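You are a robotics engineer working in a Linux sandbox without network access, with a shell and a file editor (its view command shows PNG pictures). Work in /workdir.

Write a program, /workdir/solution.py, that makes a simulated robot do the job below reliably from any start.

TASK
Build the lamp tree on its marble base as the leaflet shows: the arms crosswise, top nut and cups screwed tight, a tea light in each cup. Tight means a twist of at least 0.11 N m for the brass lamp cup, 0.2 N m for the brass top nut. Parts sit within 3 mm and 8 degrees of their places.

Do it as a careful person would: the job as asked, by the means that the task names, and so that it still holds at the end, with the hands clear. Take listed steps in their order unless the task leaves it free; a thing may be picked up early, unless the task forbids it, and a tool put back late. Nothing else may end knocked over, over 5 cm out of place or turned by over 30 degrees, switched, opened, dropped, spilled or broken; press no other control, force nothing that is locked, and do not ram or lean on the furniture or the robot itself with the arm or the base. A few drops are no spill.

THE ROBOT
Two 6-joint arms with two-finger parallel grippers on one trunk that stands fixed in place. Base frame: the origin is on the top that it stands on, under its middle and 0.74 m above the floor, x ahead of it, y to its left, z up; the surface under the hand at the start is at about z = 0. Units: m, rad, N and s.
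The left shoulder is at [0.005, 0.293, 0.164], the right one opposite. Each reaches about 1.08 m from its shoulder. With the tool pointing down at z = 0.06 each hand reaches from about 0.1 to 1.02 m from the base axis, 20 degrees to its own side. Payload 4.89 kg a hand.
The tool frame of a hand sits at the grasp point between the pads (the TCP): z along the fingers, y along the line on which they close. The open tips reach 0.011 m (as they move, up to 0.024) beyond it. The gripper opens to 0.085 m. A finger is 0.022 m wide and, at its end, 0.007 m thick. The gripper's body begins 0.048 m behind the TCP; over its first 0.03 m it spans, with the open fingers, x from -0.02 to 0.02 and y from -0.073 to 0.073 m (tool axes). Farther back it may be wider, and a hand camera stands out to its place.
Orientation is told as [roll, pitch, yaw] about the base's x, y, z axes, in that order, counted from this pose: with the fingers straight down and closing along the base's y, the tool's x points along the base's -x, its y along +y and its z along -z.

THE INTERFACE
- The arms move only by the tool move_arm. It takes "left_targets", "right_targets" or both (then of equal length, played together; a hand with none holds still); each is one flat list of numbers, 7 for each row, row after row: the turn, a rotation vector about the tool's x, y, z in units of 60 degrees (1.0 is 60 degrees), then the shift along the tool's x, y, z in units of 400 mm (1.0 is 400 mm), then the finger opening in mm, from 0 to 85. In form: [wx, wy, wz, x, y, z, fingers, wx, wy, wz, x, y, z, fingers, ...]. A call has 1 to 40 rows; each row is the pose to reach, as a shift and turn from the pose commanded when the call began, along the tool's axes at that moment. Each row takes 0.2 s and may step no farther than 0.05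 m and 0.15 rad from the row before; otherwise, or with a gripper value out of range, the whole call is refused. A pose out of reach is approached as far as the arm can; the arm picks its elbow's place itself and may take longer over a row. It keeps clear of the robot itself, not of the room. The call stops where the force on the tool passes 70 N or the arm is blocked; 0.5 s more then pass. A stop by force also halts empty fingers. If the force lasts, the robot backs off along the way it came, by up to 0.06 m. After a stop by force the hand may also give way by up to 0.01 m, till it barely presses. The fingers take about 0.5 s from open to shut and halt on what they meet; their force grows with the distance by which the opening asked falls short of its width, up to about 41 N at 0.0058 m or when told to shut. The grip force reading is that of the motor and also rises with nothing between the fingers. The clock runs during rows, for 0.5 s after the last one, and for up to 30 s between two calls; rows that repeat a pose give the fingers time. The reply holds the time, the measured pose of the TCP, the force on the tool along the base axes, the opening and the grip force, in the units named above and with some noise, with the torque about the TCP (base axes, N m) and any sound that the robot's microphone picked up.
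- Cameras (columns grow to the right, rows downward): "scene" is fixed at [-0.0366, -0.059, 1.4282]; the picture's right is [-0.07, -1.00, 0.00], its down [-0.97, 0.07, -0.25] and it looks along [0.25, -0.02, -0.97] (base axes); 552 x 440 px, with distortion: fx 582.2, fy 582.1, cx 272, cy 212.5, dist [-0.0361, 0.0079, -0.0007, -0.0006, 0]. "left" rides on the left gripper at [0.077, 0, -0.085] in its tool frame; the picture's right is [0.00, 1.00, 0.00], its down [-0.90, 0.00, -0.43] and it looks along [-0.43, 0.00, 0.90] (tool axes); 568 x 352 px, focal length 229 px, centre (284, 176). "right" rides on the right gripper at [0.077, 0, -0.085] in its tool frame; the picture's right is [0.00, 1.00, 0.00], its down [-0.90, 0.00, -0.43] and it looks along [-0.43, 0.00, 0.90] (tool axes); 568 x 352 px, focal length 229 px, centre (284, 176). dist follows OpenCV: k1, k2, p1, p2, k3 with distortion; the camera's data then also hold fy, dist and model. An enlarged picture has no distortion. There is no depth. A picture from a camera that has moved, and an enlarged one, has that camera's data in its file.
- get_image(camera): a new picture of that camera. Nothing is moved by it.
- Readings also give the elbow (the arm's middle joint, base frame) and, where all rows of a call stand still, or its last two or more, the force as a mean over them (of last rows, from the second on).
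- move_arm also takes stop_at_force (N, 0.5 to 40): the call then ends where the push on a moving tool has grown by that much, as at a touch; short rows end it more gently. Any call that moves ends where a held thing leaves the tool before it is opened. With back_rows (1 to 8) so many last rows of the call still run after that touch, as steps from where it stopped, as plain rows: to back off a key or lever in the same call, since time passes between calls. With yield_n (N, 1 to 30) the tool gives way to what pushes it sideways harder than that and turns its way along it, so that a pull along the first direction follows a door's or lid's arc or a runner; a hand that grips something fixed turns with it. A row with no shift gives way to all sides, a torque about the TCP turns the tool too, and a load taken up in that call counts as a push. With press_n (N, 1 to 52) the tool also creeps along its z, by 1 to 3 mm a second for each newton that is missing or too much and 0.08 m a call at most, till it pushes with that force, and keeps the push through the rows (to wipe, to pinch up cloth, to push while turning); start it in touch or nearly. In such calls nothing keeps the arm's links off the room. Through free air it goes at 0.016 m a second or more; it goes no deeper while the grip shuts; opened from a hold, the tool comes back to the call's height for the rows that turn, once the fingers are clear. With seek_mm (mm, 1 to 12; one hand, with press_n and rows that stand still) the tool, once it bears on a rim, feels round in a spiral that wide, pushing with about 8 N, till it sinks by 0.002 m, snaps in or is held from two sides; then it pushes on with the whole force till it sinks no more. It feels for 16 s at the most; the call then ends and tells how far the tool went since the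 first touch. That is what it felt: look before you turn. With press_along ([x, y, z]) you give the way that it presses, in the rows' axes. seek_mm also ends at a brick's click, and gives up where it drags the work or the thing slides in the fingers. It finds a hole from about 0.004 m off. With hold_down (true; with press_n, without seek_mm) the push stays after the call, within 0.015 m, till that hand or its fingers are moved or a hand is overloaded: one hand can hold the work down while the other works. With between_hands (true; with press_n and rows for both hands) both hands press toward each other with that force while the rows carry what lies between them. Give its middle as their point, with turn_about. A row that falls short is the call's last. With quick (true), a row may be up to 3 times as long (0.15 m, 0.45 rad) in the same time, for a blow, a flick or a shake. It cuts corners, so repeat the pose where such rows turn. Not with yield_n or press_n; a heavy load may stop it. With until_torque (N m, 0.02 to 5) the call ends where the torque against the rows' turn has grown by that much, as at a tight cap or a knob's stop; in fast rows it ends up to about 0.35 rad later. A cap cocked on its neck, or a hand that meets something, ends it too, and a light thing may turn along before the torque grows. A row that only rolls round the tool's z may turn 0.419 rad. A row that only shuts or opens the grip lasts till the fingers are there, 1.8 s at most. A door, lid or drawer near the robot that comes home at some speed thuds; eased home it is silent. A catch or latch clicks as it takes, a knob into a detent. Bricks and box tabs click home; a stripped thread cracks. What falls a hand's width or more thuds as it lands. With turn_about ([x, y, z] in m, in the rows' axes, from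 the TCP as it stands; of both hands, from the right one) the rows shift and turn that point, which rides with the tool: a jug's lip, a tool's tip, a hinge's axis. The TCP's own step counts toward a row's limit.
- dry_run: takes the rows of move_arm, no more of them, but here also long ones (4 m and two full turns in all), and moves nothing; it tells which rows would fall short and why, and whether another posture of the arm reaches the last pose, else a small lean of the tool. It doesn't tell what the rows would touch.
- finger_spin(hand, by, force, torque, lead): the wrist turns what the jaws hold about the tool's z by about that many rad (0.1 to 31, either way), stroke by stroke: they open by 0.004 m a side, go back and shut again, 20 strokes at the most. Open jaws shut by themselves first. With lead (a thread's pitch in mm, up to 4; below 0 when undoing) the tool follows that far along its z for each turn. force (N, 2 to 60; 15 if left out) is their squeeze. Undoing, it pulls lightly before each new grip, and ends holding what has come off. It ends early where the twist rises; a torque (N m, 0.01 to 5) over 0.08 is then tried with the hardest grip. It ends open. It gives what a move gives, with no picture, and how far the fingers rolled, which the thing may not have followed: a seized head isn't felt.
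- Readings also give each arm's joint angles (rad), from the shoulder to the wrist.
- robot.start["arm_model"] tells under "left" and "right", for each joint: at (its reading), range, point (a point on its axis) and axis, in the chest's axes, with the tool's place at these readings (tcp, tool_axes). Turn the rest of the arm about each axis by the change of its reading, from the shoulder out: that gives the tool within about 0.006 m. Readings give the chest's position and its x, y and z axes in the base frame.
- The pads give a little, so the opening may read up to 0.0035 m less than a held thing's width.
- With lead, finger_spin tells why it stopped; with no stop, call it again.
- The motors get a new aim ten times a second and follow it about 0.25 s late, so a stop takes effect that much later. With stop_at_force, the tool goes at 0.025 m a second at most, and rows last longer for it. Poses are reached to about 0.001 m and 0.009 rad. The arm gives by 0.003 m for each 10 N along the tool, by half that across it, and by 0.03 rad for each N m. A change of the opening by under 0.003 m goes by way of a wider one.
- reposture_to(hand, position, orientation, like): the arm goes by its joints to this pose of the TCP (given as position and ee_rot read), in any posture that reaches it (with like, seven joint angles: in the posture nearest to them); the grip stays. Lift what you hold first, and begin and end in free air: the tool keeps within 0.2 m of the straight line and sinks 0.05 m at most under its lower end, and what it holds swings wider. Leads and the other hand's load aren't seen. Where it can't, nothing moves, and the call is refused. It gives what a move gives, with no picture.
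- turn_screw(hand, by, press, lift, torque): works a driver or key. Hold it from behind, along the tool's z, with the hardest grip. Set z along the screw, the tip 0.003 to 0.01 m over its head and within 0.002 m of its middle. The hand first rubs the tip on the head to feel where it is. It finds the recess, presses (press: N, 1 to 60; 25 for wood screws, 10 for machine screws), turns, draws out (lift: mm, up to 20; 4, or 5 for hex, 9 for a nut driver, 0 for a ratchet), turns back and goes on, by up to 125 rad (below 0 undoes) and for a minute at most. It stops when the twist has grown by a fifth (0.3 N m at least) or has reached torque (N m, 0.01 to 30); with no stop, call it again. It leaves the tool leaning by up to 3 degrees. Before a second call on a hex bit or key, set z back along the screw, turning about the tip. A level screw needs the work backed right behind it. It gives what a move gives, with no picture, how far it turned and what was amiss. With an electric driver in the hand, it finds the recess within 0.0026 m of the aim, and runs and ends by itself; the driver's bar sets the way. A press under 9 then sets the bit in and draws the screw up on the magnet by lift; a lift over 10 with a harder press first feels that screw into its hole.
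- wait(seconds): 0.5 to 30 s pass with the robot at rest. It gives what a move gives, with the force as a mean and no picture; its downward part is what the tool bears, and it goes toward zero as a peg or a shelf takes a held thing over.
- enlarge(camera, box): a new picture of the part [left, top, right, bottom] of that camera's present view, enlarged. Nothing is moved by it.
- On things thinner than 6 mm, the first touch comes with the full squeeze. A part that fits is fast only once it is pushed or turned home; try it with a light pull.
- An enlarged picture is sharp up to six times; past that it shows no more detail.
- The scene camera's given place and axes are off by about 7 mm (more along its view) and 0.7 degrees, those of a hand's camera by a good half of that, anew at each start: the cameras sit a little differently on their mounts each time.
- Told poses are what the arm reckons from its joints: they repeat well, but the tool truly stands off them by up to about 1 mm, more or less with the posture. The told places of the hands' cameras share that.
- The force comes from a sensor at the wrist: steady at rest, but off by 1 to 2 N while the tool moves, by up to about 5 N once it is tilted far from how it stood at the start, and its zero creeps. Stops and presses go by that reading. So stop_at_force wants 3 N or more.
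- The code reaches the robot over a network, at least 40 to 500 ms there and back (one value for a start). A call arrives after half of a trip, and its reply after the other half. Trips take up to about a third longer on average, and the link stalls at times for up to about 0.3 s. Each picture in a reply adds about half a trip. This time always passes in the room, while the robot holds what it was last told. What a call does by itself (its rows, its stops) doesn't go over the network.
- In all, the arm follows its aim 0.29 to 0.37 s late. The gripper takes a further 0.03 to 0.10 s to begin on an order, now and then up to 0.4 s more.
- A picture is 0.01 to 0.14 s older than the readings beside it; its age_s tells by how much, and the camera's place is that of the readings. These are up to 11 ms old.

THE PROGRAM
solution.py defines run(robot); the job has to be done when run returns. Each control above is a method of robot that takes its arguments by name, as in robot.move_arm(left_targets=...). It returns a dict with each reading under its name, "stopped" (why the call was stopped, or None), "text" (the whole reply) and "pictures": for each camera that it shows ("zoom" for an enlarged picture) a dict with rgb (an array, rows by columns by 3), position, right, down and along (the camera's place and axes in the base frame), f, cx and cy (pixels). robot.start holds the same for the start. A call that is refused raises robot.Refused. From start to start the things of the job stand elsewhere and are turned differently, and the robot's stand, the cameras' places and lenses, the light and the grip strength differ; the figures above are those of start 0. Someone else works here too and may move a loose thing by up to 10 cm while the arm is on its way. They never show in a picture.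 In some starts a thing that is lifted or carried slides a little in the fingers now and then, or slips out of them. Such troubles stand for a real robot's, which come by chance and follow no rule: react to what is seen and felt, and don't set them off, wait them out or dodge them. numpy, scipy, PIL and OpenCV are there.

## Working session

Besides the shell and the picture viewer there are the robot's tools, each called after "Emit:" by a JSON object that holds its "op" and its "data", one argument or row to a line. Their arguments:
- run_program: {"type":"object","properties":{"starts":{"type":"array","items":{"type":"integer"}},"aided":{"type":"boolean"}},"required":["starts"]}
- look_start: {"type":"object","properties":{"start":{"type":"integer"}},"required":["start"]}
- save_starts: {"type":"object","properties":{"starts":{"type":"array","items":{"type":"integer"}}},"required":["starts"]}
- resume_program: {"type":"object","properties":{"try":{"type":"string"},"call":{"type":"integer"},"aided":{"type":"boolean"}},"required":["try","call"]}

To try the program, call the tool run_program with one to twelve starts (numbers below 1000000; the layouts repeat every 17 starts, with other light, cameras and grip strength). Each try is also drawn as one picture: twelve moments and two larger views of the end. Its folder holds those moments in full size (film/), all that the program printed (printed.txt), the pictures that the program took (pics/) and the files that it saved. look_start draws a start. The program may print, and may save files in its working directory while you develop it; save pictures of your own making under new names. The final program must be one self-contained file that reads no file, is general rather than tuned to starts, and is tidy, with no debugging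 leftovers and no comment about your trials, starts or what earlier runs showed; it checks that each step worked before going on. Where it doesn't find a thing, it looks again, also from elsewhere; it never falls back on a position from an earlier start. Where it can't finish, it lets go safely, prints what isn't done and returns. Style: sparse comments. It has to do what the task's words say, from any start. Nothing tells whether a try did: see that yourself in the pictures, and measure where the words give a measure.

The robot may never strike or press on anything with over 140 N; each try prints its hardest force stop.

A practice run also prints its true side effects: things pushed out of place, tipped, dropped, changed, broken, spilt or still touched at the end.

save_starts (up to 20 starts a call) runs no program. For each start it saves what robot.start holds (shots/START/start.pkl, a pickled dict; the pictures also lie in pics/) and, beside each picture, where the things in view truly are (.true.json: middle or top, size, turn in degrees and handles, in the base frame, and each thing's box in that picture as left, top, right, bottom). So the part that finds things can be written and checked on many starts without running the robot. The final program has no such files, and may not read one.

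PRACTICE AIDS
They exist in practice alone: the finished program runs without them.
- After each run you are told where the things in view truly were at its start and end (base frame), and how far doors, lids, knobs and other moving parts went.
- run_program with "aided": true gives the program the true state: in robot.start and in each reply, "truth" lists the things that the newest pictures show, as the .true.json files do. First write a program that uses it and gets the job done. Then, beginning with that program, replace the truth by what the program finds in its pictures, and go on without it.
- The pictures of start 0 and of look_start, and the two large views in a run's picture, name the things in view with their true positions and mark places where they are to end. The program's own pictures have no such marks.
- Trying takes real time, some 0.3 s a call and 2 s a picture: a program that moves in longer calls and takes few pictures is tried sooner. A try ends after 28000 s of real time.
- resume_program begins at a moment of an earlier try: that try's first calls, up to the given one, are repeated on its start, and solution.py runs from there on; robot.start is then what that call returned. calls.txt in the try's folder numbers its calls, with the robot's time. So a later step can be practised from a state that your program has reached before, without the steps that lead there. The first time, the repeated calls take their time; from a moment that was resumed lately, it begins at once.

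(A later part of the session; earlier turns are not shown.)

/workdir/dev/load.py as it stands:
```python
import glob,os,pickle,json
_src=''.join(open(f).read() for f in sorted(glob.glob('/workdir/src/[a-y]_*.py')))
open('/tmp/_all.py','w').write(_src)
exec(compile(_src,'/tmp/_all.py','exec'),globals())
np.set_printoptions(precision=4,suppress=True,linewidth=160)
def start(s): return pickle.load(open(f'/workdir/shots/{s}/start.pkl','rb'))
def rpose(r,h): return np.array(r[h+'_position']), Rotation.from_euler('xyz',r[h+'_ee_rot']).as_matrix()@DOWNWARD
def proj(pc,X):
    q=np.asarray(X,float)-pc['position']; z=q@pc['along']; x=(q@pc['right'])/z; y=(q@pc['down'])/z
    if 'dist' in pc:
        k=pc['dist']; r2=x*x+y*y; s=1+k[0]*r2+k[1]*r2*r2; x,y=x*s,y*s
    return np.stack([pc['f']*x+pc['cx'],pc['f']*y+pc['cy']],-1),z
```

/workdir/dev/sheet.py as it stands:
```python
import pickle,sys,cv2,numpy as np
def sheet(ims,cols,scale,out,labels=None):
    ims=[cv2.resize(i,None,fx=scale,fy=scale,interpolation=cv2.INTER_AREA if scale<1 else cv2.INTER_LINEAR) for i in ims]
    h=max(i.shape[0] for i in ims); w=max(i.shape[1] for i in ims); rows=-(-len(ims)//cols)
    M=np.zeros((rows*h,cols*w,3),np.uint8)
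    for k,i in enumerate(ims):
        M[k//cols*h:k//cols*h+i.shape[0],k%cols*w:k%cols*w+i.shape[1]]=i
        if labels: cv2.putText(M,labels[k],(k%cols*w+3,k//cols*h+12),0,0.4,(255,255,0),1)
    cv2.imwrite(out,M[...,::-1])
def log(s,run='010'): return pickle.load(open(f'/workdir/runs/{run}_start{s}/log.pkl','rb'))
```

View /tmp/v4.png

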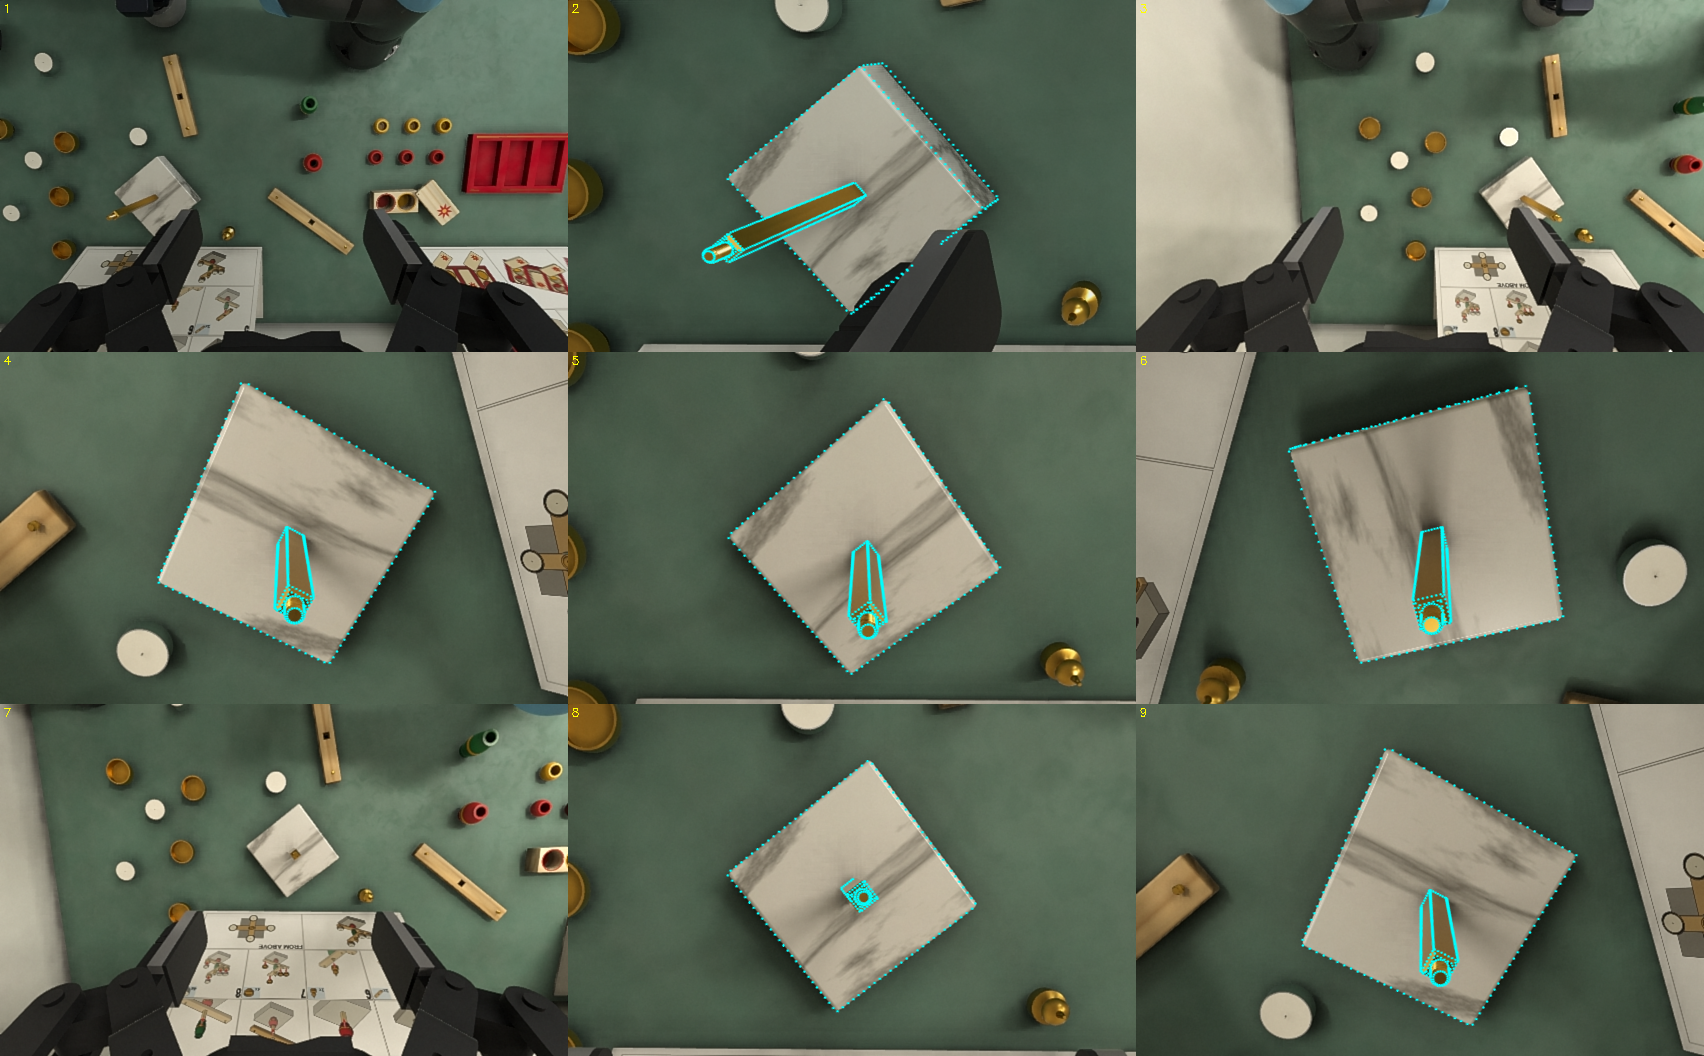

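```bash
cd /workdir && ls && wc -l src/* && cat src/e_sight.py
```

```text
dev
montage.py
pics
runs
shots
solution.py
src
start0
    64 src/a_head.py
    96 src/b_body.py
   181 src/c_parts.py
   130 src/d_plan.py
   255 src/e_sight.py
   119 src/f_find.py
   184 src/g_rig.py
    73 src/h_table.py
   143 src/i_scene.py
   139 src/j_hold.py
   160 src/k_move.py
   193 src/l_handle.py
   331 src/m_build.py
    14 src/z_run.py
  2082 total


# ---------------------------------------------------------------- pictures and edge fitting

def edge_strength(step):
    return step / (step + 0.15)


class Camera:
    """A hand's camera: where it sits in the tool frame, and the colour of the felt as it sees it."""

    def __init__(self, data, tool):
        place, frame = tool
        self.place = frame.T @ (data["position"] - place)
        self.axes = self.told_axes = frame.T @ np.c_[data["right"], data["down"], data["along"]]
        self.f, self.centre = data["f"], np.array([data["cx"], data["cy"]]) - 0.5
        self.size, self.felt = np.array(data["rgb"].shape[1::-1]), None


class View:
    """What a hand's camera sees from one pose, past the balls that cover the robot and past the part it holds."""

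    def __init__(self, camera, tool, balls, held):
        self.camera, self.tool, self.held = camera, tool, held
        self.f, self.centre, self.size = camera.f, camera.centre, camera.size
        self.balls = balls[(balls[:, :3] - self.eye) @ self.axes[:, 2] > balls[:, 3] + 0.005]

    @property
    def eye(self):
        return self.tool[0] + self.tool[1] @ self.camera.place

    @property
    def axes(self):
        return self.tool[1] @ self.camera.axes

    def project(self, points):
        local = (points - self.eye) @ self.axes
        return self.centre + self.f * local[..., :2] / np.maximum(local[..., 2:], 1e-3)

    def scale(self, point):
        return self.f / max((point - self.eye) @ self.axes[:, 2], 1e-3)

    def on_level(self, pixels, z):
        rays = np.concatenate([(pixels - self.centre) / self.f, np.ones_like(pixels[..., :1])], -1) @ self.axes.T
        return self.eye + rays * (z - self.eye[2]) / np.minimum(rays[..., 2:], -1e-3)

    def shows(self, points, parts=()):
        """Which points lie in the picture and are hidden neither by the robot nor by the parts."""
        pixels, rays = self.project(points), unit(self.eye - points)
        shown = ((pixels > 2) & (pixels < self.size - 3)).all(1)
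        offsets = self.balls[:, :3] - points[:, None]
        along = np.maximum((offsets * rays[:, None]).sum(2), 0)
        shown &= ((offsets ** 2).sum(2) - along ** 2 > self.balls[:, 3] ** 2).all(1)
        for part in [*self.held, *parts]:
            for solid in SHAPES[part.kind]:
                shown[shown] = ~solid.blocks((points[shown] - part.place) @ part.frame, rays[shown] @ part.frame)
        return shown


class Picture(View):
    def __init__(self, data, camera, place, balls, held):
        frame = np.c_[data["right"], data["down"], data["along"]] @ camera.told_axes.T
        super().__init__(camera, (place, turn(turn_vector(frame))), balls, held)
        self.f, self.centre = data["f"], np.array([data["cx"], data["cy"]]) - 0.5
        self.rgb = cv2.GaussianBlur(np.asarray(data["rgb"], np.float32), (0, 0), 0.8)
        self.size = np.array(self.rgb.shape[1::-1])

    def sample(self, pixels):
        grid = pixels.astype(np.float32)
        return cv2.remap(self.rgb, grid[..., 0], grid[..., 1], cv2.INTER_LINEAR, borderMode=cv2.BORDER_REPLICATE)

    def blot(self, pieces):
        """A mask of the convex hulls of some sets of points."""
        mask = np.zeros(self.rgb.shape[:2], np.uint8)
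        for points in pieces:
            corners = np.clip(self.project(points.reshape(-1, 3)) * 16, -1e6, 1e6).astype(np.int32)
            cv2.fillConvexPoly(mask, cv2.convexHull(corners), 1, cv2.LINE_8, 4)
        return mask

    def silhouette(self, parts):
        return self.blot(part.at(solid.rings[i:i + 2]) for part in parts for solid in SHAPES[part.kind]
                         for i in range(len(solid.rings) - 1))

    @cached_property
    def robot_mask(self):
        angles = np.arange(16) * np.pi / 8
        sight = unit(self.balls[:, :3] - self.eye)
        across = unit(np.cross(sight, self.axes[:, 1]))
        rims = across[:, None] * np.cos(angles)[:, None] + np.cross(sight, across)[:, None] * np.sin(angles)[:, None]
        return self.blot(self.balls[:, None, :3] + 1.05 * self.balls[:, None, 3:] * rims) > 0

    @cached_property
    def edge_maps(self):
        """The edge strength across each of eight directions."""
        down, right = np.gradient(self.rgb, axis=(0, 1)) / (self.rgb.mean(2, keepdims=True) + 30)
        angles = np.arange(8, dtype=np.float32) * np.pi / 8
        return [edge_strength(2 * np.linalg.norm(right * np.cos(a) + down * np.sin(a), axis=2)) for a in angles]

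    def hidden(self, parts=()):
        """A mask of what the robot, its load and the parts cover."""
        return self.robot_mask | grown(self.silhouette([*self.held, *parts]), 2)

    @cached_property
    def colours(self):
        """For each pixel, the nearest of the known colours; hues count from the felt's."""
        logs = np.log(self.rgb + 6)
        hue = logs[..., [0, 2]] - logs[..., 1:2]
        if self.camera.felt is None:
            greenish = hue[(hue[..., 0] < 0.02) & (hue[..., 1] < -0.08) & (self.rgb[..., 1] > 40)]
            self.camera.felt = np.median(greenish, 0)
            for _ in range(4):
                self.camera.felt = np.median(greenish[np.linalg.norm(greenish - self.camera.felt, axis=1) < 0.1], 0)
        hue = hue - self.camera.felt
        nearest = np.argmin([((hue - np.float32(tone)) ** 2).sum(2) for _, tone in TONES], 0)
        colours = np.array([colour for colour, _ in TONES], np.uint8)[nearest]
        colours[(self.rgb.max(2) < 32) & (colours <= WHITE)] = DARK
        return colours


class Edges:
    """The edges of some parts as one picture should show them."""

    def __init__(self, picture, parts, covers=()):
        self.picture, self.anchor = picture, parts[0]
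        points, tangents = [], []
        for part in parts:
            for solid in [solid for solid in SHAPES[part.kind] if not (solid.shiny and part.upright)]:
                at, along = solid.edges((picture.eye - part.place) @ part.frame)
                points.append(part.at(at))
                tangents.append(along @ part.frame.T)
        points, tangents = np.vstack(points), np.vstack(tangents)
        shown = picture.shows(points, [*parts, *covers])
        shown &= np.linalg.norm(np.cross(tangents, unit(picture.eye - points)), axis=1) > 0.15
        self.points = (points[shown] - self.anchor.place) @ self.anchor.frame
        self.tangents = tangents[shown] @ self.anchor.frame

    def layout(self):
        """Places, pixels and picture normals of the edge points, and how a shift in space moves the pixels."""
        picture, points = self.picture, self.anchor.at(self.points)
        pixels = picture.project(points)
        along = unit(picture.project(points + 1e-4 * self.tangents @ self.anchor.frame.T) - pixels)
        rates = np.stack([picture.project(points + 1e-5 * axis) - pixels for axis in np.eye(3)], 2) / 1e-5
        return points, pixels, along[:, ::-1] * [1, -1], rates

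    def contrast(self, pixels, normals, reach):
        """Offsets along the normals, and the edge strength at each."""
        offsets = np.arange(-np.ceil(reach) - 2, np.ceil(reach) + 2.1, 0.5)
        colours = self.picture.sample(pixels[:, None] + offsets[:, None] * normals[:, None])
        step = np.linalg.norm(colours[:, 4:] - colours[:, :-4], axis=2) / (colours[:, 2:-2].mean(2) + 30)
        return offsets[2:-2], edge_strength(step)

    def match(self, reach):
        """For each point: its place, the offset of the nearest good edge, the offset's rates and a weight."""
        points, pixels, normals, rates = self.layout()
        rates = np.einsum("ni,nij->nj", normals, rates)
        scale = np.median(np.linalg.norm(rates, axis=1))
        reach = max(reach * scale, 1.5)
        offsets, strength = self.contrast(pixels, normals, reach)
        before, here, after = strength[:, :-2], strength[:, 1:-1], strength[:, 2:]
        merit = here * (here >= before) * (here > after) * np.exp(-(offsets[1:-1] / reach) ** 2)
        pick = np.arange(len(merit)), merit.argmax(1)
        bend = np.minimum(before[pick] - 2 * here[pick] + after[pick], -1e-6)
        found = offsets[1:-1][pick[1]] + np.clip(0.25 * (before[pick] - after[pick]) / bend, -0.25, 0.25)
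        noise = np.hypot(0.4, 0.00015 * scale)
        weight = here[pick] ** 2 * (merit[pick] > 0) / (1 + (found / max(noise, reach / 3)) ** 2) ** 2
        return points, found / noise, rates / noise, weight

    def support(self):
        """The share of the points that lie on an edge of the picture."""
        _, offset, _, weight = self.match(0.0006)
        return np.mean((weight > 0.03) & (abs(offset) < 2))


def search_edges(sights, pivot, reach, axes):
    """The shift and turn, within reach, that brings most edges onto those of the pictures."""
    random, tables = np.random.default_rng(0), []
    for edges in sights:
        points, pixels, normals, rates = (a[::1 + len(a) // 250] for a in edges.layout())
        slopes = np.concatenate([rates @ axes, np.cross((points - pivot)[:, None], rates) @ axes], 2) * reach
        extents = np.sqrt((np.einsum("ni,nij->nj", normals, slopes) ** 2).mean(0))
        direction = np.round(np.arctan2(normals[:, 1], normals[:, 0]) * 8 / np.pi).astype(int) % 8
        tables.append((edges.picture, pixels, direction, slopes, extents))
    best = np.zeros((1, 6))
    for spread, kept in ((1, 25), (0.25, 10), (0.1, 4), (0.03, 1)):
        trials = np.repeat(best, 1500 // len(best), 0)
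        trials = np.vstack([best, np.clip(trials + spread * random.uniform(-1, 1, trials.shape), -1, 1)])
        merit = 0
        for picture, pixels, direction, slopes, extents in tables:
            blur = next(b for b in np.geomspace(0.5, 500, 40) if np.prod(np.maximum(spread * extents / b, 1)) < 300 / len(best) ** 0.5)
            strength = np.stack([cv2.GaussianBlur(layer, (0, 0), blur / 2) for layer in picture.edge_maps])
            at = np.clip(pixels[..., None] + slopes @ trials.T + 0.5, 0, picture.size[:, None] - 1).astype(int)
            merit = merit + strength[direction[:, None], at[:, 1], at[:, 0]].sum(0)
        best = trials[np.argsort(-merit)[:kept]]
    return best[0] * reach


def move_together(parts, shift, spin=(0, 0, 0), pivot=None):
    pivot = parts[0].place if pivot is None else pivot
    for part in parts:
        part.place, part.frame = pivot + shift + turn(spin) @ (part.place - pivot), turn(spin) @ part.frame


def fit(parts, pictures, doubt, covers=(), axes=np.eye(3), pivot=None, camera_doubt=(0,) * 6):
    """Moves the parts, as one body, onto their edges in the pictures; returns how well they then agree (0 to 1).

    doubt tells how far off they may be: three shifts along the axes and three turns about them.
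    With camera_doubt the camera's mount is fitted too.
    """
    anchor, camera = parts[0], pictures[0].camera
    pivot = np.zeros(3) if pivot is None else (pivot - anchor.place) @ anchor.frame
    firmness = 4 / np.maximum(np.r_[doubt, camera_doubt], 1e-7) ** 2
    total = np.zeros(12)

    def look():
        return [edges for edges in (Edges(picture, parts, covers) for picture in pictures) if len(edges.points) > 12]

    sights = look()
    if sights and not any(camera_doubt):
        total[:6] = search_edges(sights, anchor.at(pivot), np.array(doubt), axes)
        move_together(parts, axes @ total[:3], axes @ total[3:6], anchor.at(pivot))
        sights = look()
    if not sights:
        return 0.0
    for width in (0.003, 0.002, 0.0015) * any(camera_doubt) + (0.001, 0.001, 0.0007, 0.0007, 0.0005, 0.0004, 0.0004):
        system, pull = np.diag(firmness), -firmness * total
        for edges in sights:
            points, offset, rates, weight = edges.match(width)
            frame, eye = edges.picture.tool[1], edges.picture.eye
            slopes = np.hstack([rates @ axes, np.cross(points - anchor.at(pivot), rates) @ axes,
                                -rates @ frame, -np.cross(points - eye, rates) @ frame])
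            weight = weight * min(1, 200 / len(weight))
            system += slopes.T @ (slopes * weight[:, None])
            pull += slopes.T @ (offset * weight)
        step = np.linalg.solve(system, pull)
        total += step
        move_together(parts, axes @ step[:3], axes @ step[3:6], anchor.at(pivot))
        camera.place, camera.axes = camera.place + step[6:9], turn(step[9:]) @ camera.axes
    return np.average([edges.support() for edges in sights], weights=[len(edges.points) for edges in sights])


def calibrate(base, pictures):
    """Finds the camera's true mount from pictures of the base at several rolls of the hand."""
    camera, seen = pictures[0].camera, []
    for picture in pictures:
        copy = base.copy()
        fit([copy], [picture], [0.02, 0.02, 0.012, 0, 0, 0.05])
        if fit([copy], [picture], [0.003, 0.003, 0.005, 0.01, 0.01, 0.02]) > 0.5:
            seen.append((picture, copy))
    if len(seen) < 3:
        return 0.0
    system = np.vstack([np.c_[np.eye(3)[:, :2], -picture.tool[1]] for picture, _ in seen])
    answer = np.linalg.lstsq(system, np.concatenate([copy.place for _, copy in seen]), rcond=None)[0]
    camera.place = camera.place + answer[2:]
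    base.place, base.frame = np.r_[answer[:2], 0], about_z(heading(seen[0][1].frame))
    return fit([base], [picture for picture, _ in seen], [0.01, 0.01, 0, 0, 0, 0.05], camera_doubt=[0.008] * 3 + [0.01] * 3)
```

```bash
cd /workdir && cat src/k_move.py && cat dev/vis.py
```

```text
# ---------------------------------------------------------------- getting about and searching

CRUISE = 0.265
ARM_TO_ARM = 0.025


class Mover:
    """Moves one hand at a time while the other rests aloft."""

    def __init__(self, robot):
        self.rig = Rig(robot)
        self.hands = list(self.rig.hands.values())
        self.scene = Scene([hand.arm for hand in self.hands])
        self.rests = {}
        self.choose_rests()

    def choose_rests(self):
        table = self.scene.table
        prisms = table.prisms + [prism for part in self.scene.finished_tree() for prism in part.prisms()]
        for hand in self.hands:
            poses = np.array([[0.33, -y * hand.arm.flip[1], 0.55, 0, 0] for y in np.arange(0.48, 0.1, -0.02)])
            slack = Space(hand.arm, hand_balls(WIDE_OPEN), prisms, MAST, table.bounds).slack(poses)
            self.rests[hand] = poses[np.argmax(np.minimum(slack, 0.025))]

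    def space(self, hand, tool_balls, parts, other_balls=None):
        """The room among those parts; unless told otherwise, the other arm is taken to be at rest."""
        if other_balls is None:
            rest = self.rests[hand.other]
            other_balls = hand.other.arm.balls(rest[:3], tool_frame(*rest[3:]), WIDE_OPEN)
        table = self.scene.table
        prisms = table.prisms + [prism for part in parts for prism in part.prisms()]
        return Space(hand.arm, tool_balls, prisms, np.vstack([MAST, other_balls + [0, 0, 0, ARM_TO_ARM]]), table.bounds)

    def present_space(self, hand, other_balls=None):
        tool_balls = np.vstack([hand_balls(hand.width)] + ([hand.load.balls()] if hand.load else []))
        return self.space(hand, tool_balls, self.scene.tree + self.scene.loose, other_balls)

    def raised(self, hand, pose, top=CRUISE):
        """The pose lifted toward that height as far as there is room."""
        poses = between(pose, np.r_[pose[:2], max(pose[2], top), pose[3:]])
        own, *slack = self.present_space(hand).slack(np.vstack([pose, poses]))
        return np.vstack([pose, poses[np.logical_and.accumulate(slack >= np.clip(own - 0.002, -0.05, 0.008))]])[-1]

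    def lift_out(self, hand):
        rise = self.raised(hand, hand.pose)[2] - hand.pose[2]
        if rise > 0.005:
            hand.shift(rise * UP, step=0.005, stop_at_force=10)

    def _way(self, hand, start, goal):
        space, rest = self.present_space(hand, hand.other.balls()), self.rests[hand]
        for wanted in (0.018, 0.008):
            corners = space.route(start, goal, wanted)
            if corners:
                return corners
        back = space.route(start, rest, 0.006)
        forth = back and space.route(back[-1], goal, 0.006)
        if not forth:
            raise NoWay(f"the {hand.name} arm has no clear way")
        return back + forth

    def _move(self, hand, goal):
        """Long ways lead over the top of the tree, wherever it may stand by then."""
        far = np.linalg.norm(goal[:2] - hand.pose[:2]) > 0.13 or abs(wrap(goal[3] - hand.pose[3])) > 0.8
        for aim in [self.raised(hand, hand.pose), self.raised(hand, goal)] * int(far) + [goal]:
            last = hand.pose
            if np.abs(wrap(aim - last)).max() > 0.004:
                for corner in self._way(hand, last, aim):
                    try:
                        hand.go(corner, corner[3] - last[3])
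                    except NoWay:
                        hand.go(last, (last[3] - corner[3]) / 2)
                        raise
                    last = corner

    def rest(self, hand):
        if np.linalg.norm(hand.pose[:3] - self.rests[hand][:3]) > 0.01:
            self._move(hand, self.rests[hand])

    def travel(self, hand, goal):
        self.choose_rests()
        self.rest(hand.other)
        self._move(hand, goal)

    def viewpoint(self, hand, poses, points, covers=()):
        """Among the free poses, the first that shows the points about as well as any; or None."""
        best, most = None, 0.4
        for pose in poses[self.present_space(hand).slack(poses) > 0.01]:
            share = hand.view(pose).shows(points, covers).mean()
            if share > most + 0.1:
                best, most = pose, share
            if most > 0.9:
                break
        return best

    def search(self, found, near=None, views=12, for_loose=True):
        """Looks from one place after another, wherever most is still unseen, until found() holds."""
        if found():
            return True
        right, left, back = self.scene.table.bounds
        spots = np.array(list(product(np.arange(0.08, back, 0.04), np.arange(right + 0.02, left, 0.04), [0.02])))
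        unseen = np.ones(len(spots)) if near is None else 0.05 + np.exp(-((spots - near) ** 2).sum(1) / 0.15 ** 2)
        poses = np.array(list(product((0.22, 0.33, 0.44), np.arange(right + 0.1, left - 0.1, 0.13), [0.38], (0, -1.7, 1.7), [-0.3])))
        options = []
        for hand in [hand for hand in self.hands if not hand.other.load]:
            for pose in poses[self.present_space(hand).slack(poses) > 0.02]:
                view = hand.view(pose)
                options.append((hand, pose, view.shows(spots, self.scene.tree) & (np.linalg.norm((spots - view.eye)[:, :2], axis=1) < 0.3)))
        for _ in range(min(views, len(options))):
            gains = [(unseen @ shown) / (1 + np.linalg.norm(hand.pose[:3] - pose[:3])) for hand, pose, shown in options]
            hand, pose, shown = options.pop(int(np.argmax(gains)))
            self.travel(hand, pose)
            self.scene.look(hand, for_loose)
            unseen[shown] *= 0.2
            if found():
                return True
        return False

    def find_tree(self, for_loose=True):
        near = self.scene.tree[0].place if self.scene.tree else None
        if not self.search(lambda: not self.scene.tree_lost, near, for_loose=for_loose):
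            raise Trouble("the marble base was not found")

    def overlook(self, hand, for_loose):
        self.travel(hand, np.array([0.33, -0.25 * hand.arm.flip[1], 0.42, 0, -0.3]))
        self.scene.look(hand, for_loose)

    def calibrate(self, hand):
        offsets = sorted(product(np.arange(-0.15, 0.16, 0.05), np.arange(-0.15, 0.16, 0.05), (0, 0.4, -0.4)),
                         key=lambda offset: np.hypot(*offset[:2]) + 0.1 * abs(offset[2]))
        for attempt in range(4):
            self.find_tree(for_loose=False)
            base, pictures = self.scene.tree[0], []
            mount = hand.camera.place, hand.camera.axes
            for yaw in (-2, 0, 2):
                poses = np.array([[*base.place[:2] + (x, y), 0.27 + 0.02 * attempt, yaw + swing, 0] for x, y, swing in offsets])
                pose = self.viewpoint(hand, poses, base.at(SHAPES["base"][0].rings[2]) + 0.003 * UP)
                if pose is not None:
                    self.travel(hand, pose)
                    pictures.append(hand.picture(base.surroundings(0.02)))
            if pictures and calibrate(base, pictures) > 0.7:
                return
            hand.camera.place, hand.camera.axes = mount
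            self.scene.tree_lost = True
        raise Trouble(f"the {hand.name} camera could not be calibrated")

    def survey(self):
        """Finds the base, calibrates both cameras on it, then maps the table and the parts."""
        first = max(self.hands, key=lambda hand: -hand.pose[1] * hand.arm.flip[1])
        for hand in (first.other, first):
            hand.grip(WIDE_OPEN)
            self.overlook(hand, for_loose=False)
        self.calibrate(first)
        self.calibrate(first.other)
        self.scene.table.clear()
        for hand in (first.other, first):
            self.overlook(hand, for_loose=True)
        self.search(lambda: not self.scene.missing(), views=6)
        self.choose_rests()
exec(open('/workdir/dev/load.py').read()); exec(open('/workdir/dev/sheet.py').read())
import time,copy
NAMES={'marble lamp base':'base','long lamp arm':'long arm','short lamp arm':'short arm','brass top nut':'top nut','brass lamp cup':'cup'}
def tparts(T):
    out=[]
    for t in T:
        k=NAMES.get(t['name'],t['name'])
        if k in SHAPES:
            p=Part(k,[*t['centre'][:2],t['foot_top_z'][0]],about_z(np.radians(t['yaw']))); p.tilt=t['tilt']; out.append(p)
    return out
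def mk(L): return [Part(*p) for p in L]
class Run:
    def __init__(s,name):
        s.name=name; d=pickle.load(open(glob.glob(f'/workdir/runs/{name}/log.pkl')[0],'rb')); s.E={e['n']:e for e in d['log']}; s.table=d['table']
    def pic(s,n):
        e=s.E[n]; cam=Camera.__new__(Camera); cam.__dict__.update(e['cam']); data=dict(e['data']); data['rgb']=cv2.imdecode(data['rgb'],1)
        p=Picture(data,cam,e['place'],e['balls'],mk(e['held'])); p.raw=data['rgb']; p.n=n; p.e=e; p.zoom=data['f']>240; p.truth=tparts(e['truth']); return p
    def fits(s,kind=None):
        return [f for e in s.E.values() for f in e['fits'] if kind in (None,f['before'][0][0])]
def overlay(p,parts,covers=(),k=2,crop=None):
    im=cv2.resize(np.ascontiguousarray(getattr(p,'raw',p.rgb.astype(np.uint8))),None,fx=k,fy=k,interpolation=cv2.INTER_CUBIC)
    E=Edges(p,parts,covers)
    if len(E.points):
        uv=(E.layout()[1]+0.5)*k-0.5
        for u in uv: cv2.circle(im,tuple(np.round(u*16).astype(int)),10,(0,255,255),-1,cv2.LINE_AA,4)
        if crop:
            lo=np.maximum(uv.min(0)-crop,0).astype(int); hi=(uv.max(0)+crop).astype(int); im=im[lo[1]:hi[1],lo[0]:hi[0]]
    return im
PAL=np.array([[60,110,70],[255,255,255],[220,180,0],[200,140,90],[255,0,0],[0,255,0],[0,120,255],[0,0,0]],np.uint8)
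def cropat(p,part,im,m=0.012):
    uv=p.project(part.surroundings(m).reshape(-1,3)); k=im.shape[0]/p.rgb.shape[0]
    lo=np.maximum(uv.min(0)*k,0).astype(int); hi=(uv.max(0)*k).astype(int); return im[lo[1]:hi[1],lo[0]:hi[0]]
def near(p,part): return min([t for t in p.truth if t.kind==part.kind],key=lambda t:np.linalg.norm(t.place-part.place),default=None)
```

```bash
cd /workdir && cat src/i_scene.py src/f_find.py && cat dev/dbg.py dev/load.py
```

```text
# ---------------------------------------------------------------- what is where

COUNT = {"red bead": 1, "long arm": 1, "green bead": 1, "short arm": 1, "top nut": 1, "cup": 4, "tea light": 4}
CONVINCING = 0.57
ARM_PLAY = 0.1  # rad
FAINTEST_WICK = 0.08
# How far a part leans once it has fallen over; a cup on its side rolls upright again.
FALLEN = {"red bead": (1.19, np.pi / 2), "green bead": (1.45,), "top nut": (1.78,), "cup": (np.pi,), "tea light": (np.pi / 2,)}


def match(picture, part, reach, covers):
    """Fits a part that lies on the table; tells how well edges and colours then agree with it (0 to 1)."""
    fit([part], [picture], [reach, reach, 0.003, 0, 0, 0.06 if part.upright else 0.35], covers, pivot=part.middle)
    part.place = picture.eye + (part.place - picture.eye) * picture.eye[2] / (picture.eye[2] - part.lowest)
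    part.place[2] -= part.lowest
    support = fit([part], [picture], [0.001, 0.001, 0, 0, 0, 0.01], covers)
    return likeness(picture, part, picture.hidden(covers)) ** 0.75 * np.sqrt(support)


def match_any_way(picture, part, reach, covers):
    """The same for a part that may have fallen over."""
    frames = [part.frame if part.upright else np.eye(3)]
    for lean in FALLEN.get(part.kind, ()):
        frames += list(tipped(np.arange(12 if lean < np.pi else 1) * np.pi / 6, lean))
    trials = [Part.resting(part.kind, part.middle, frame) for frame in frames]
    merits = [match(picture, trial, reach + 0.006, covers) for trial in trials]
    merit, best = max(zip(merits, trials), key=lambda entry: entry[0] + 0.15 * entry[1].upright)
    if part.kind == "tea light":
        best = max(best, best.flipped(), key=lambda light: wick_contrast(picture, light) or FAINTEST_WICK)
    part.place, part.frame = best.place, best.frame
    return merit


def restack(tree):
    """Centres each part over the post or stud that it sits on."""
    studs = [part.stud(side) for part in tree if part.kind in BAR_REACH for side in (-1, 1)]
    for part in tree[1:]:
        guide = tree[0].place if part.kind in POST_LEVELS else min(studs, key=lambda stud: np.linalg.norm(stud - part.place))
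        part.place = np.r_[guide[:2], part.place[2]]


def fit_tree(tree, picture, reach):
    """Fits the base, then each arm within its play on the post; tells how well all edges then agree (0 to 1)."""
    base, before = tree[0], tree[0].copy()
    fit([base], [picture], [reach, reach, 0, 0, 0, 5 * reach], tree[1:])
    move_together(tree[1:], base.place - before.place, turn_vector(base.frame @ before.frame.T), before.place)
    restack(tree)
    for arm in [part for part in tree if part.kind in BAR_REACH]:
        branch = [arm] + [part for part in tree if part.kind not in POST_LEVELS and 0 < part.place[2] - arm.place[2] < 0.04]
        trial = [part.copy() for part in branch]
        move_together(trial, np.zeros(3), wrap(heading(base.frame) - heading(arm.frame), np.pi / 2) * UP)
        if fit(trial, [picture], [0, 0, 0, 0, 0, ARM_PLAY], [part for part in tree if part not in branch]) > 0.45:
            move_together(branch, np.zeros(3), turn_vector(trial[0].frame @ arm.frame.T))
    edges = Edges(picture, tree)
    return edges.support() if len(edges.points) > 12 else 0.0


class Scene:
    """The tree, base first, and the loose parts, as last seen."""

    def __init__(self, arms):
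        self.table, self.tree, self.loose = Table(arms), [], []
        self.tree_lost, self.last_seen, self.quarter = True, {}, None
        self.upset = False

    def finished_tree(self):
        """The tree as it will stand, as far as that is decided."""
        if self.quarter is None:
            return self.tree
        return self.tree + [seat.stand_in() for seat in planned_seats(self.tree[0], self.quarter)[len(self.tree) - 1:]]

    def lying(self, kind):
        return [part for part in self.loose if part.kind == kind]

    def missing(self):
        present = [part.kind for part in self.tree + self.loose]
        return [kind for kind, count in COUNT.items() if present.count(kind) < count]

    def forget(self, part):
        self.loose.remove(part)
        self.last_seen[part.kind] = part.place

    def look(self, hand, for_loose=True):
        """Brings all that the hand's camera shows up to date; returns the picture."""
        picture = hand.picture()
        self.table.add(picture)
        if self.tree_lost or bare_share(picture, self.tree[0], picture.hidden(self.tree[1:]), margin=0.004) > 0.02:
            self._find_tree(hand, picture)
        hidden = picture.hidden(self.tree)
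        for part in [part for part in self.loose if bare_share(picture, part, hidden) > 0.75]:
            self.forget(part)
        for kind in self.missing() * for_loose:
            self._find_loose(hand, picture, kind)
        self.table.update(self.tree + self.loose)
        return picture

    def _find_tree(self, hand, picture):
        self.tree_lost, trials = True, []
        for guess in [*slab_guesses(picture, picture.hidden()), *self.tree[:1]]:
            if not picture.shows(guess.at(SHAPES["base"][0].rings[2])).any():
                continue
            zoom = hand.picture(guess.surroundings(0.03))
            nearest = wrap(heading(guess.frame) - heading((self.tree or [guess])[0].frame), np.pi / 2)
            for spin in (nearest, nearest - np.copysign(np.pi / 2, nearest))[:1 + (len(self.tree) > 2)]:
                tree = [part.copy() for part in self.tree or [guess]]
                move_together(tree, guess.place - tree[0].place, spin * UP)
                support = fit_tree(tree, zoom, 0.014)
                trials.append((likeness(zoom, tree[0], zoom.hidden(tree[1:])) * np.sqrt(support) - 0.03 * abs(spin), tree))
            if max(merit for merit, _ in trials) > 0.7:
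                break
        merit, tree = max(trials, key=lambda trial: trial[0], default=(0, None))
        if merit > 0.4:
            self.tree, self.tree_lost = self.tree or tree, False
            for part, found in zip(self.tree, tree):
                part.place, part.frame = found.place, found.frame

    def _match(self, picture, part, reach):
        others = [other for other in self.tree + self.loose if other is not part]
        return (match_any_way if self.upset else match)(picture, part, reach, others)

    def _find_loose(self, hand, picture, kind):
        hidden, found = picture.hidden(self.tree + self.loose), []
        room = COUNT[kind] - [part.kind for part in self.tree + self.loose + picture.held].count(kind)
        least_size, least_likeness = (0.35, 0.2) if self.upset else (0.6, 0.4)
        for part in guesses(picture, kind, hidden, least_size) if room else ():
            if shown_share(picture, part, hidden) > 0.8 and likeness(picture, part, hidden) > least_likeness:
                found.append((self._match(hand.picture(part.surroundings(0.025)), part, 0.012), part))
        for merit, part in sorted(found, key=lambda entry: -entry[0]):
            if room and merit > CONVINCING and all(np.linalg.norm(part.middle - other.middle) > 0.015 for other in self.loose):
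                self.loose.append(part)
                room -= 1

    def refine(self, hand, part):
        """Measures a loose part from close by, unless the tree hides it; forgets it if it isn't there."""
        zoom = hand.picture(part.surroundings(0.014))
        hidden = zoom.hidden(self.tree)
        if shown_share(zoom, part, hidden) < 0.35 and bare_share(zoom, part, hidden) < 0.2:
            return True
        if self._match(zoom, part, 0.008) < CONVINCING:
            self.forget(part)
        return part in self.loose


# ---------------------------------------------------------------- finding things

FELT, WHITE, BRASS, WOOD, RED, GREEN, OTHER, DARK = range(8)
TONES = [(FELT, (0, 0)), (FELT, (-0.1, -0.1)), (WHITE, (0.3, 0.16)), (WOOD, (0.53, -0.22)), (WOOD, (0.75, -0.3)),
         (BRASS, (0.6, -0.9)), (BRASS, (0.3, -0.8)), (RED, (1.5, 0.25)), (GREEN, (-0.6, -0.5)), (OTHER, (-0.2, 0.5))]
COLOUR = {"base": WHITE, "red bead": RED, "green bead": GREEN, "long arm": WOOD, "short arm": WOOD,
          "top nut": BRASS, "cup": BRASS, "tea light": WHITE}


def grown(mask, pixels):
    size = 2 * int(round(pixels)) + 1
    return cv2.dilate(mask.astype(np.uint8), cv2.getStructuringElement(cv2.MORPH_ELLIPSE, (size, size))) > 0


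def painted(picture, part):
    """Where the picture should show the part's own colour; sides that mirror the felt or lie in shade don't."""
    if COLOUR[part.kind] not in (WHITE, WOOD):
        return picture.silhouette([part]) > 0
    points = part.at(SHAPES[part.kind][0].rings)
    heights = points[..., 2]
    return picture.blot([points[heights > heights.max() - 0.2 * np.ptp(heights)]]) > 0


def filling(picture, part, hidden):
    """How well the part's outline is filled with its colour (0 to 1); 0 where too little of it shows."""
    core = painted(picture, part)
    colours = picture.colours[core & ~hidden & (picture.colours != DARK)]
    if len(colours) < max(0.3 * core.sum(), 20):
        return 0.0
    own = np.mean(colours == COLOUR[part.kind])
    return own + 0.7 * min(own, 1 - own - np.mean(colours == FELT))


def likeness(picture, part, hidden):
    """How well the picture's colours agree with the part standing free on the felt (0 to 1)."""
    scale = picture.scale(part.place)
    near = grown(picture.silhouette([part]), max(1, 0.001 * scale))
    ring = picture.colours[grown(near, max(2, 0.004 * scale)) & ~near & ~hidden & (picture.colours != DARK)]
    if not len(ring):
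        return 0.0
    return filling(picture, part, hidden) * np.mean(ring != COLOUR[part.kind]) * min(1, 1.6 * np.mean(ring == FELT))


def bare_share(picture, part, hidden, margin=0.0):
    """How much felt shows where the part should be."""
    core = ~grown(~painted(picture, part), np.clip(margin * picture.scale(part.place), 1, 10))
    shown = core & ~hidden
    return (picture.colours[shown] == FELT).sum() / max(shown.sum(), 0.3 * core.sum(), 60)


def shown_share(picture, part, hidden):
    """How much of the part is not covered; 0 unless all of it is within the picture."""
    pixels = picture.project(part.at(SHAPES[part.kind][0].rings))
    if not ((pixels > 2) & (pixels < picture.size - 3)).all():
        return 0.0
    return 1 - hidden[grown(painted(picture, part), 2)].mean()


def wick_contrast(picture, light):
    """How clearly a tea light's wick stands out from what is to either side of it; None if it is turned away."""
    axis = light.frame[:, 2]
    across = unit(np.cross(axis, picture.eye - light.place))
    wick = np.array([light.place + height * axis + off * np.cross(axis, across)
                     for height, off in product(np.linspace(0.0185, 0.0205, 5), (-0.0008, 0, 0.0008))])
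    wick = wick[picture.shows(wick, [light])]
    if len(wick) < 5:
        return None
    shade = np.log(picture.sample(picture.project(wick[:, None] + np.outer(np.arange(-14, 15) / 4000, across))).mean(2) + 10)
    steps = np.array([shade[:, 8:-8] - shade[:, :-16], shade[:, 8:-8] - shade[:, 16:]])
    return max(steps.min(0).max(), -steps.max(0).min())


def guesses(picture, kind, hidden, least):
    """Rough poses at which the picture shows a patch of the kind's colour, at least that share of its width across."""
    mask = (picture.colours == COLOUR[kind]) & ~hidden
    mask = ndimage.binary_fill_holes(cv2.morphologyEx(mask.astype(np.uint8), cv2.MORPH_CLOSE, np.ones((3, 3))))
    mask = cv2.morphologyEx(mask.astype(np.uint8), cv2.MORPH_OPEN, np.ones((5, 5)))
    solid = SHAPES[kind][0]
    level = max(map(tuple, solid.profile))[1]
    if solid.half is not None:
        for outline in cv2.findContours(mask, cv2.RETR_EXTERNAL, cv2.CHAIN_APPROX_SIMPLE)[0]:
            middle, sides, angle = cv2.minAreaRect(picture.on_level(outline[:, 0].astype(float), level)[:, :2].astype(np.float32))
            if (abs(np.sort(sides) - 2 * np.sort(solid.half)) < 0.026).all():
                yield Part(kind, [*middle, 0], about_z(np.radians(angle + 90 * (sides[1] > sides[0]))))
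        return
    depth = cv2.distanceTransform(mask, cv2.DIST_L2, 5)
    peaks = np.argwhere((depth > 2.5) & (depth == ndimage.maximum_filter(depth, 9)))
    taken = []
    for row, column in sorted(peaks, key=lambda peak: -depth[tuple(peak)]):
        place = picture.on_level(np.array([column, row], float), level)
        size = depth[row, column] / picture.scale(place) / (WIDTH[kind] / 2)
        if least < size < 1.4 and all(np.linalg.norm(place - other) > 0.6 * WIDTH[kind] for other in taken):
            taken.append(place)
            yield Part(kind, [*place[:2], 0])


def slab_guesses(picture, hidden):
    """The base at up to two places where a square of its size holds most white and is best ringed by felt."""
    cell = 0.003
    steps, near = np.arange(-150, 151) * cell, np.arange(-38, 39) * cell
    points = np.dstack(np.broadcast_arrays(picture.eye[0] + steps[:, None], picture.eye[1] + steps, SLAB_TOP))
    pixels = np.clip(picture.project(points), -9, 9999).astype(np.float32)
    evidence = ((picture.colours == WHITE).astype(np.float32) - (picture.colours == FELT)) * ~hidden
    evidence = cv2.remap(evidence, pixels[..., 0], pixels[..., 1], cv2.INTER_LINEAR)
    yaws, merits = np.arange(0, np.pi / 2, 0.06), []
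    for c, s in zip(np.cos(yaws), np.sin(yaws)):
        out = np.maximum(abs(c * near[:, None] + s * near), abs(c * near - s * near[:, None])) - SLAB_HALF
        inside, ring = out < 0, (out > 0) & (out < 0.015)
        whiteness = cv2.filter2D(evidence, -1, inside / inside.sum(), borderType=cv2.BORDER_CONSTANT)
        frame = cv2.filter2D(evidence, -1, ring / -ring.sum(), borderType=cv2.BORDER_CONSTANT)
        merits.append(np.maximum(whiteness, 0) * np.maximum(frame, 0))
    merits = np.array(merits)
    for _ in range(2):
        yaw, row, column = np.unravel_index(np.argmax(merits), merits.shape)
        if merits[yaw, row, column] > 0.12:
            yield Part("base", [*points[row, column, :2], 0], about_z(yaws[yaw]))
        merits[:, np.linalg.norm(points - points[row, column], axis=2) < 2 * SLAB_HALF] = 0


# ======== dev only
import pickle,time,traceback
np.set_printoptions(precision=4,suppress=True,linewidth=200)
NAMES={'marble lamp base':'base','long lamp arm':'long arm','short lamp arm':'short arm','brass top nut':'top nut','brass lamp cup':'cup'}
class D: truth=[]; log=[]; rig=None; calls=0; pics=0; verbose=False; scene=None; npic=0; keep=True; quiet=False
_TR=open('trace.txt','w')
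def P(*a): print(f"[{D.rig.reading['clock'] if D.rig else 0:6.1f} c{D.calls} p{D.npic}]",*a,file=_TR,flush=True)
def true_near(part):
    T=[t for t in D.truth if NAMES.get(t['name'],t['name'])==part.kind]
    if not T: return 'no truth'
    c=part.at([0,0,HEIGHT[part.kind]/2]); t=min(T,key=lambda t:np.linalg.norm(t['centre']-c))
    y=f" dyaw {np.degrees(wrap(heading(part.frame)-np.radians(t['yaw']),np.pi/2)):.1f}" if part.kind in('base','long arm','short arm') else ''
    return f"err {np.round((c-t['centre'])*1000,1)} tilt {t['tilt']}/{np.degrees(np.arccos(min(1,part.frame[2,2]))):.1f}{y}"
class Spy:
    def __init__(s,r): s._r=r; s.start=r.start; s.Refused=r.Refused
    def __getattr__(s,k):
        f=getattr(s._r,k)
        def g(**kw):
            r=f(**kw); D.calls+=1
            if r.get('pictures'):
                D.npic+=1
                if 'truth' in r: D.truth=r['truth']
            if k=='move_arm':
                h='left' if 'left_targets' in kw else 'right'
                ex=[l for l in r['text'].split('\n') if not l.startswith(('left','right','chest','clock','stops so')) and l.strip()]
                if D.verbose or r['stopped'] or any('sound' in l.lower() or 'hear' in l.lower() for l in ex):
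                    P('   mv',h,len(kw[h+'_targets'])//7,{a:b for a,b in kw.items() if 'targets' not in a},r[h+'_position'],r[h+'_ee_rot'],'F',r[h+'_ft_force'],'T',r[h+'_ft_torque'],'w',r[h+'_grip_width'],r[h+'_grasp_force'],'|',r['stopped'],'|',' / '.join(ex)[:200])
            elif k=='wait' and D.verbose:
                h=D.verbose
                P('   wt',r[h+'_position'],r[h+'_ee_rot'],'F',r[h+'_ft_force'],'T',r[h+'_ft_torque'],'w',r[h+'_grip_width'],r[h+'_grasp_force'])
            return r
        return g
_Rig_init=Rig.__init__
def _ri(s,robot): _Rig_init(s,robot); D.rig=s
Rig.__init__=_ri
_Pic_init=Picture.__init__
def _pi(s,data,camera,place,balls,held):
    _Pic_init(s,data,camera,place,balls,held); s.n=D.npic
    if D.keep: D.log.append(dict(n=D.npic,data={k:(cv2.imencode('.png',v)[1] if k=='rgb' else v) for k,v in data.items()},cam=dict(camera.__dict__),place=place,balls=balls,held=[(p.kind,p.place,p.frame) for p in held],truth=D.truth,
        tree=[(p.kind,p.place.copy(),p.frame.copy()) for p in (D.scene.tree if D.scene else [])],loose=[(p.kind,p.place.copy(),p.frame.copy()) for p in (D.scene.loose if D.scene else [])],fits=[]))
Picture.__init__=_pi
_Scene_init=Scene.__init__
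def _si(s,a): _Scene_init(s,a); D.scene=s
Scene.__init__=_si
_fit=fit
def fit(parts,pictures,doubt,covers=(),axes=np.eye(3),pivot=None,camera_doubt=(0,)*6):
    before=[(p.kind,p.place.copy(),p.frame.copy()) for p in parts]; t=time.process_time()
    r=_fit(parts,pictures,doubt,covers,axes,pivot,camera_doubt)
    if D.quiet: return r
    if D.keep: D.log[-1]['fits'].append(dict(before=before,after=[(p.kind,p.place.copy(),p.frame.copy()) for p in parts],pics=[p.n for p in pictures],doubt=doubt,covers=[(p.kind,p.place.copy(),p.frame.copy()) for p in covers],axes=axes,pivot=pivot,support=r))
    P(f"  fit {parts[0].kind}x{len(parts)} pics{[p.n for p in pictures]} sup {r:.2f} at {parts[0].place} moved {np.round((parts[0].place-before[0][1])*1000,1)}",true_near(parts[0]),f'{time.process_time()-t:.1f}s')
    return r
_match=match
def match(picture,part,reach,covers):
    q=D.quiet; D.quiet=True; g=(part.kind,part.place.copy(),part.frame.copy()); r=_match(picture,part,reach,covers); D.quiet=q
    if not q: P(f'    match {part.kind} pic {picture.n} {r:.2f} at {part.place}',true_near(part)); note(picture,g,reach,covers,part,r)
    return r
def note(picture,g,reach,covers,part,r):
    if D.keep: D.log[-1].setdefault('matches',[]).append(dict(before=g,reach=reach,covers=[(p.kind,p.place.copy(),p.frame.copy()) for p in covers],after=(part.kind,part.place.copy(),part.frame.copy()),merit=r))
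_maw=match_any_way
def match_any_way(picture,part,reach,covers):
    D.quiet=True; t=time.process_time(); g=(part.kind,part.place.copy(),part.frame.copy()); r=_maw(picture,part,reach,covers); D.quiet=False
    P(f'    any way {part.kind} pic {picture.n} {r:.2f} at {part.middle} lean {np.degrees(part.lean):.0f}',true_near(part),f'{time.process_time()-t:.1f}s'); note(picture,g,reach,covers,part,r); return r
_forget=Scene.forget
def _fg(s,part): P('  forget',part.kind,part.place,true_near(part)); _forget(s,part)
Scene.forget=_fg
def trace(cls,name,res=False):
    f=getattr(cls,name)
    def show(a): return a.name if isinstance(a,Hand) else f'{a.kind}@{a.place}' if isinstance(a,(Part,Seat)) else f'hold{a.tilt}' if isinstance(a,Hold) else [show(x) for x in a] if isinstance(a,(tuple,list)) else '' if callable(a) else np.round(a,3) if isinstance(a,float) else a
    def g(s,*a,**k):
        P(name,*[show(x) for x in a]); r=f(s,*a,**k)
        if res: P('  ->',name,show(r))
        return r
    setattr(cls,name,g)
def finish():
    pickle.dump(dict(log=D.log,table=(D.scene.table.felt,D.scene.table.covered,D.scene.table.prisms,D.scene.table.bounds)),open('log.pkl','wb'))
    P('cpu',time.process_time())
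import glob,os,pickle,json
_src=''.join(open(f).read() for f in sorted(glob.glob('/workdir/src/[a-y]_*.py')))
open('/tmp/_all.py','w').write(_src)
exec(compile(_src,'/tmp/_all.py','exec'),globals())
np.set_printoptions(precision=4,suppress=True,linewidth=160)
def start(s): return pickle.load(open(f'/workdir/shots/{s}/start.pkl','rb'))
def rpose(r,h): return np.array(r[h+'_position']), Rotation.from_euler('xyz',r[h+'_ee_rot']).as_matrix()@DOWNWARD
def proj(pc,X):
    q=np.asarray(X,float)-pc['position']; z=q@pc['along']; x=(q@pc['right'])/z; y=(q@pc['down'])/z
    if 'dist' in pc:
        k=pc['dist']; r2=x*x+y*y; s=1+k[0]*r2+k[1]*r2*r2; x,y=x*s,y*s
    return np.stack([pc['f']*x+pc['cx'],pc['f']*y+pc['cy']],-1),z
```

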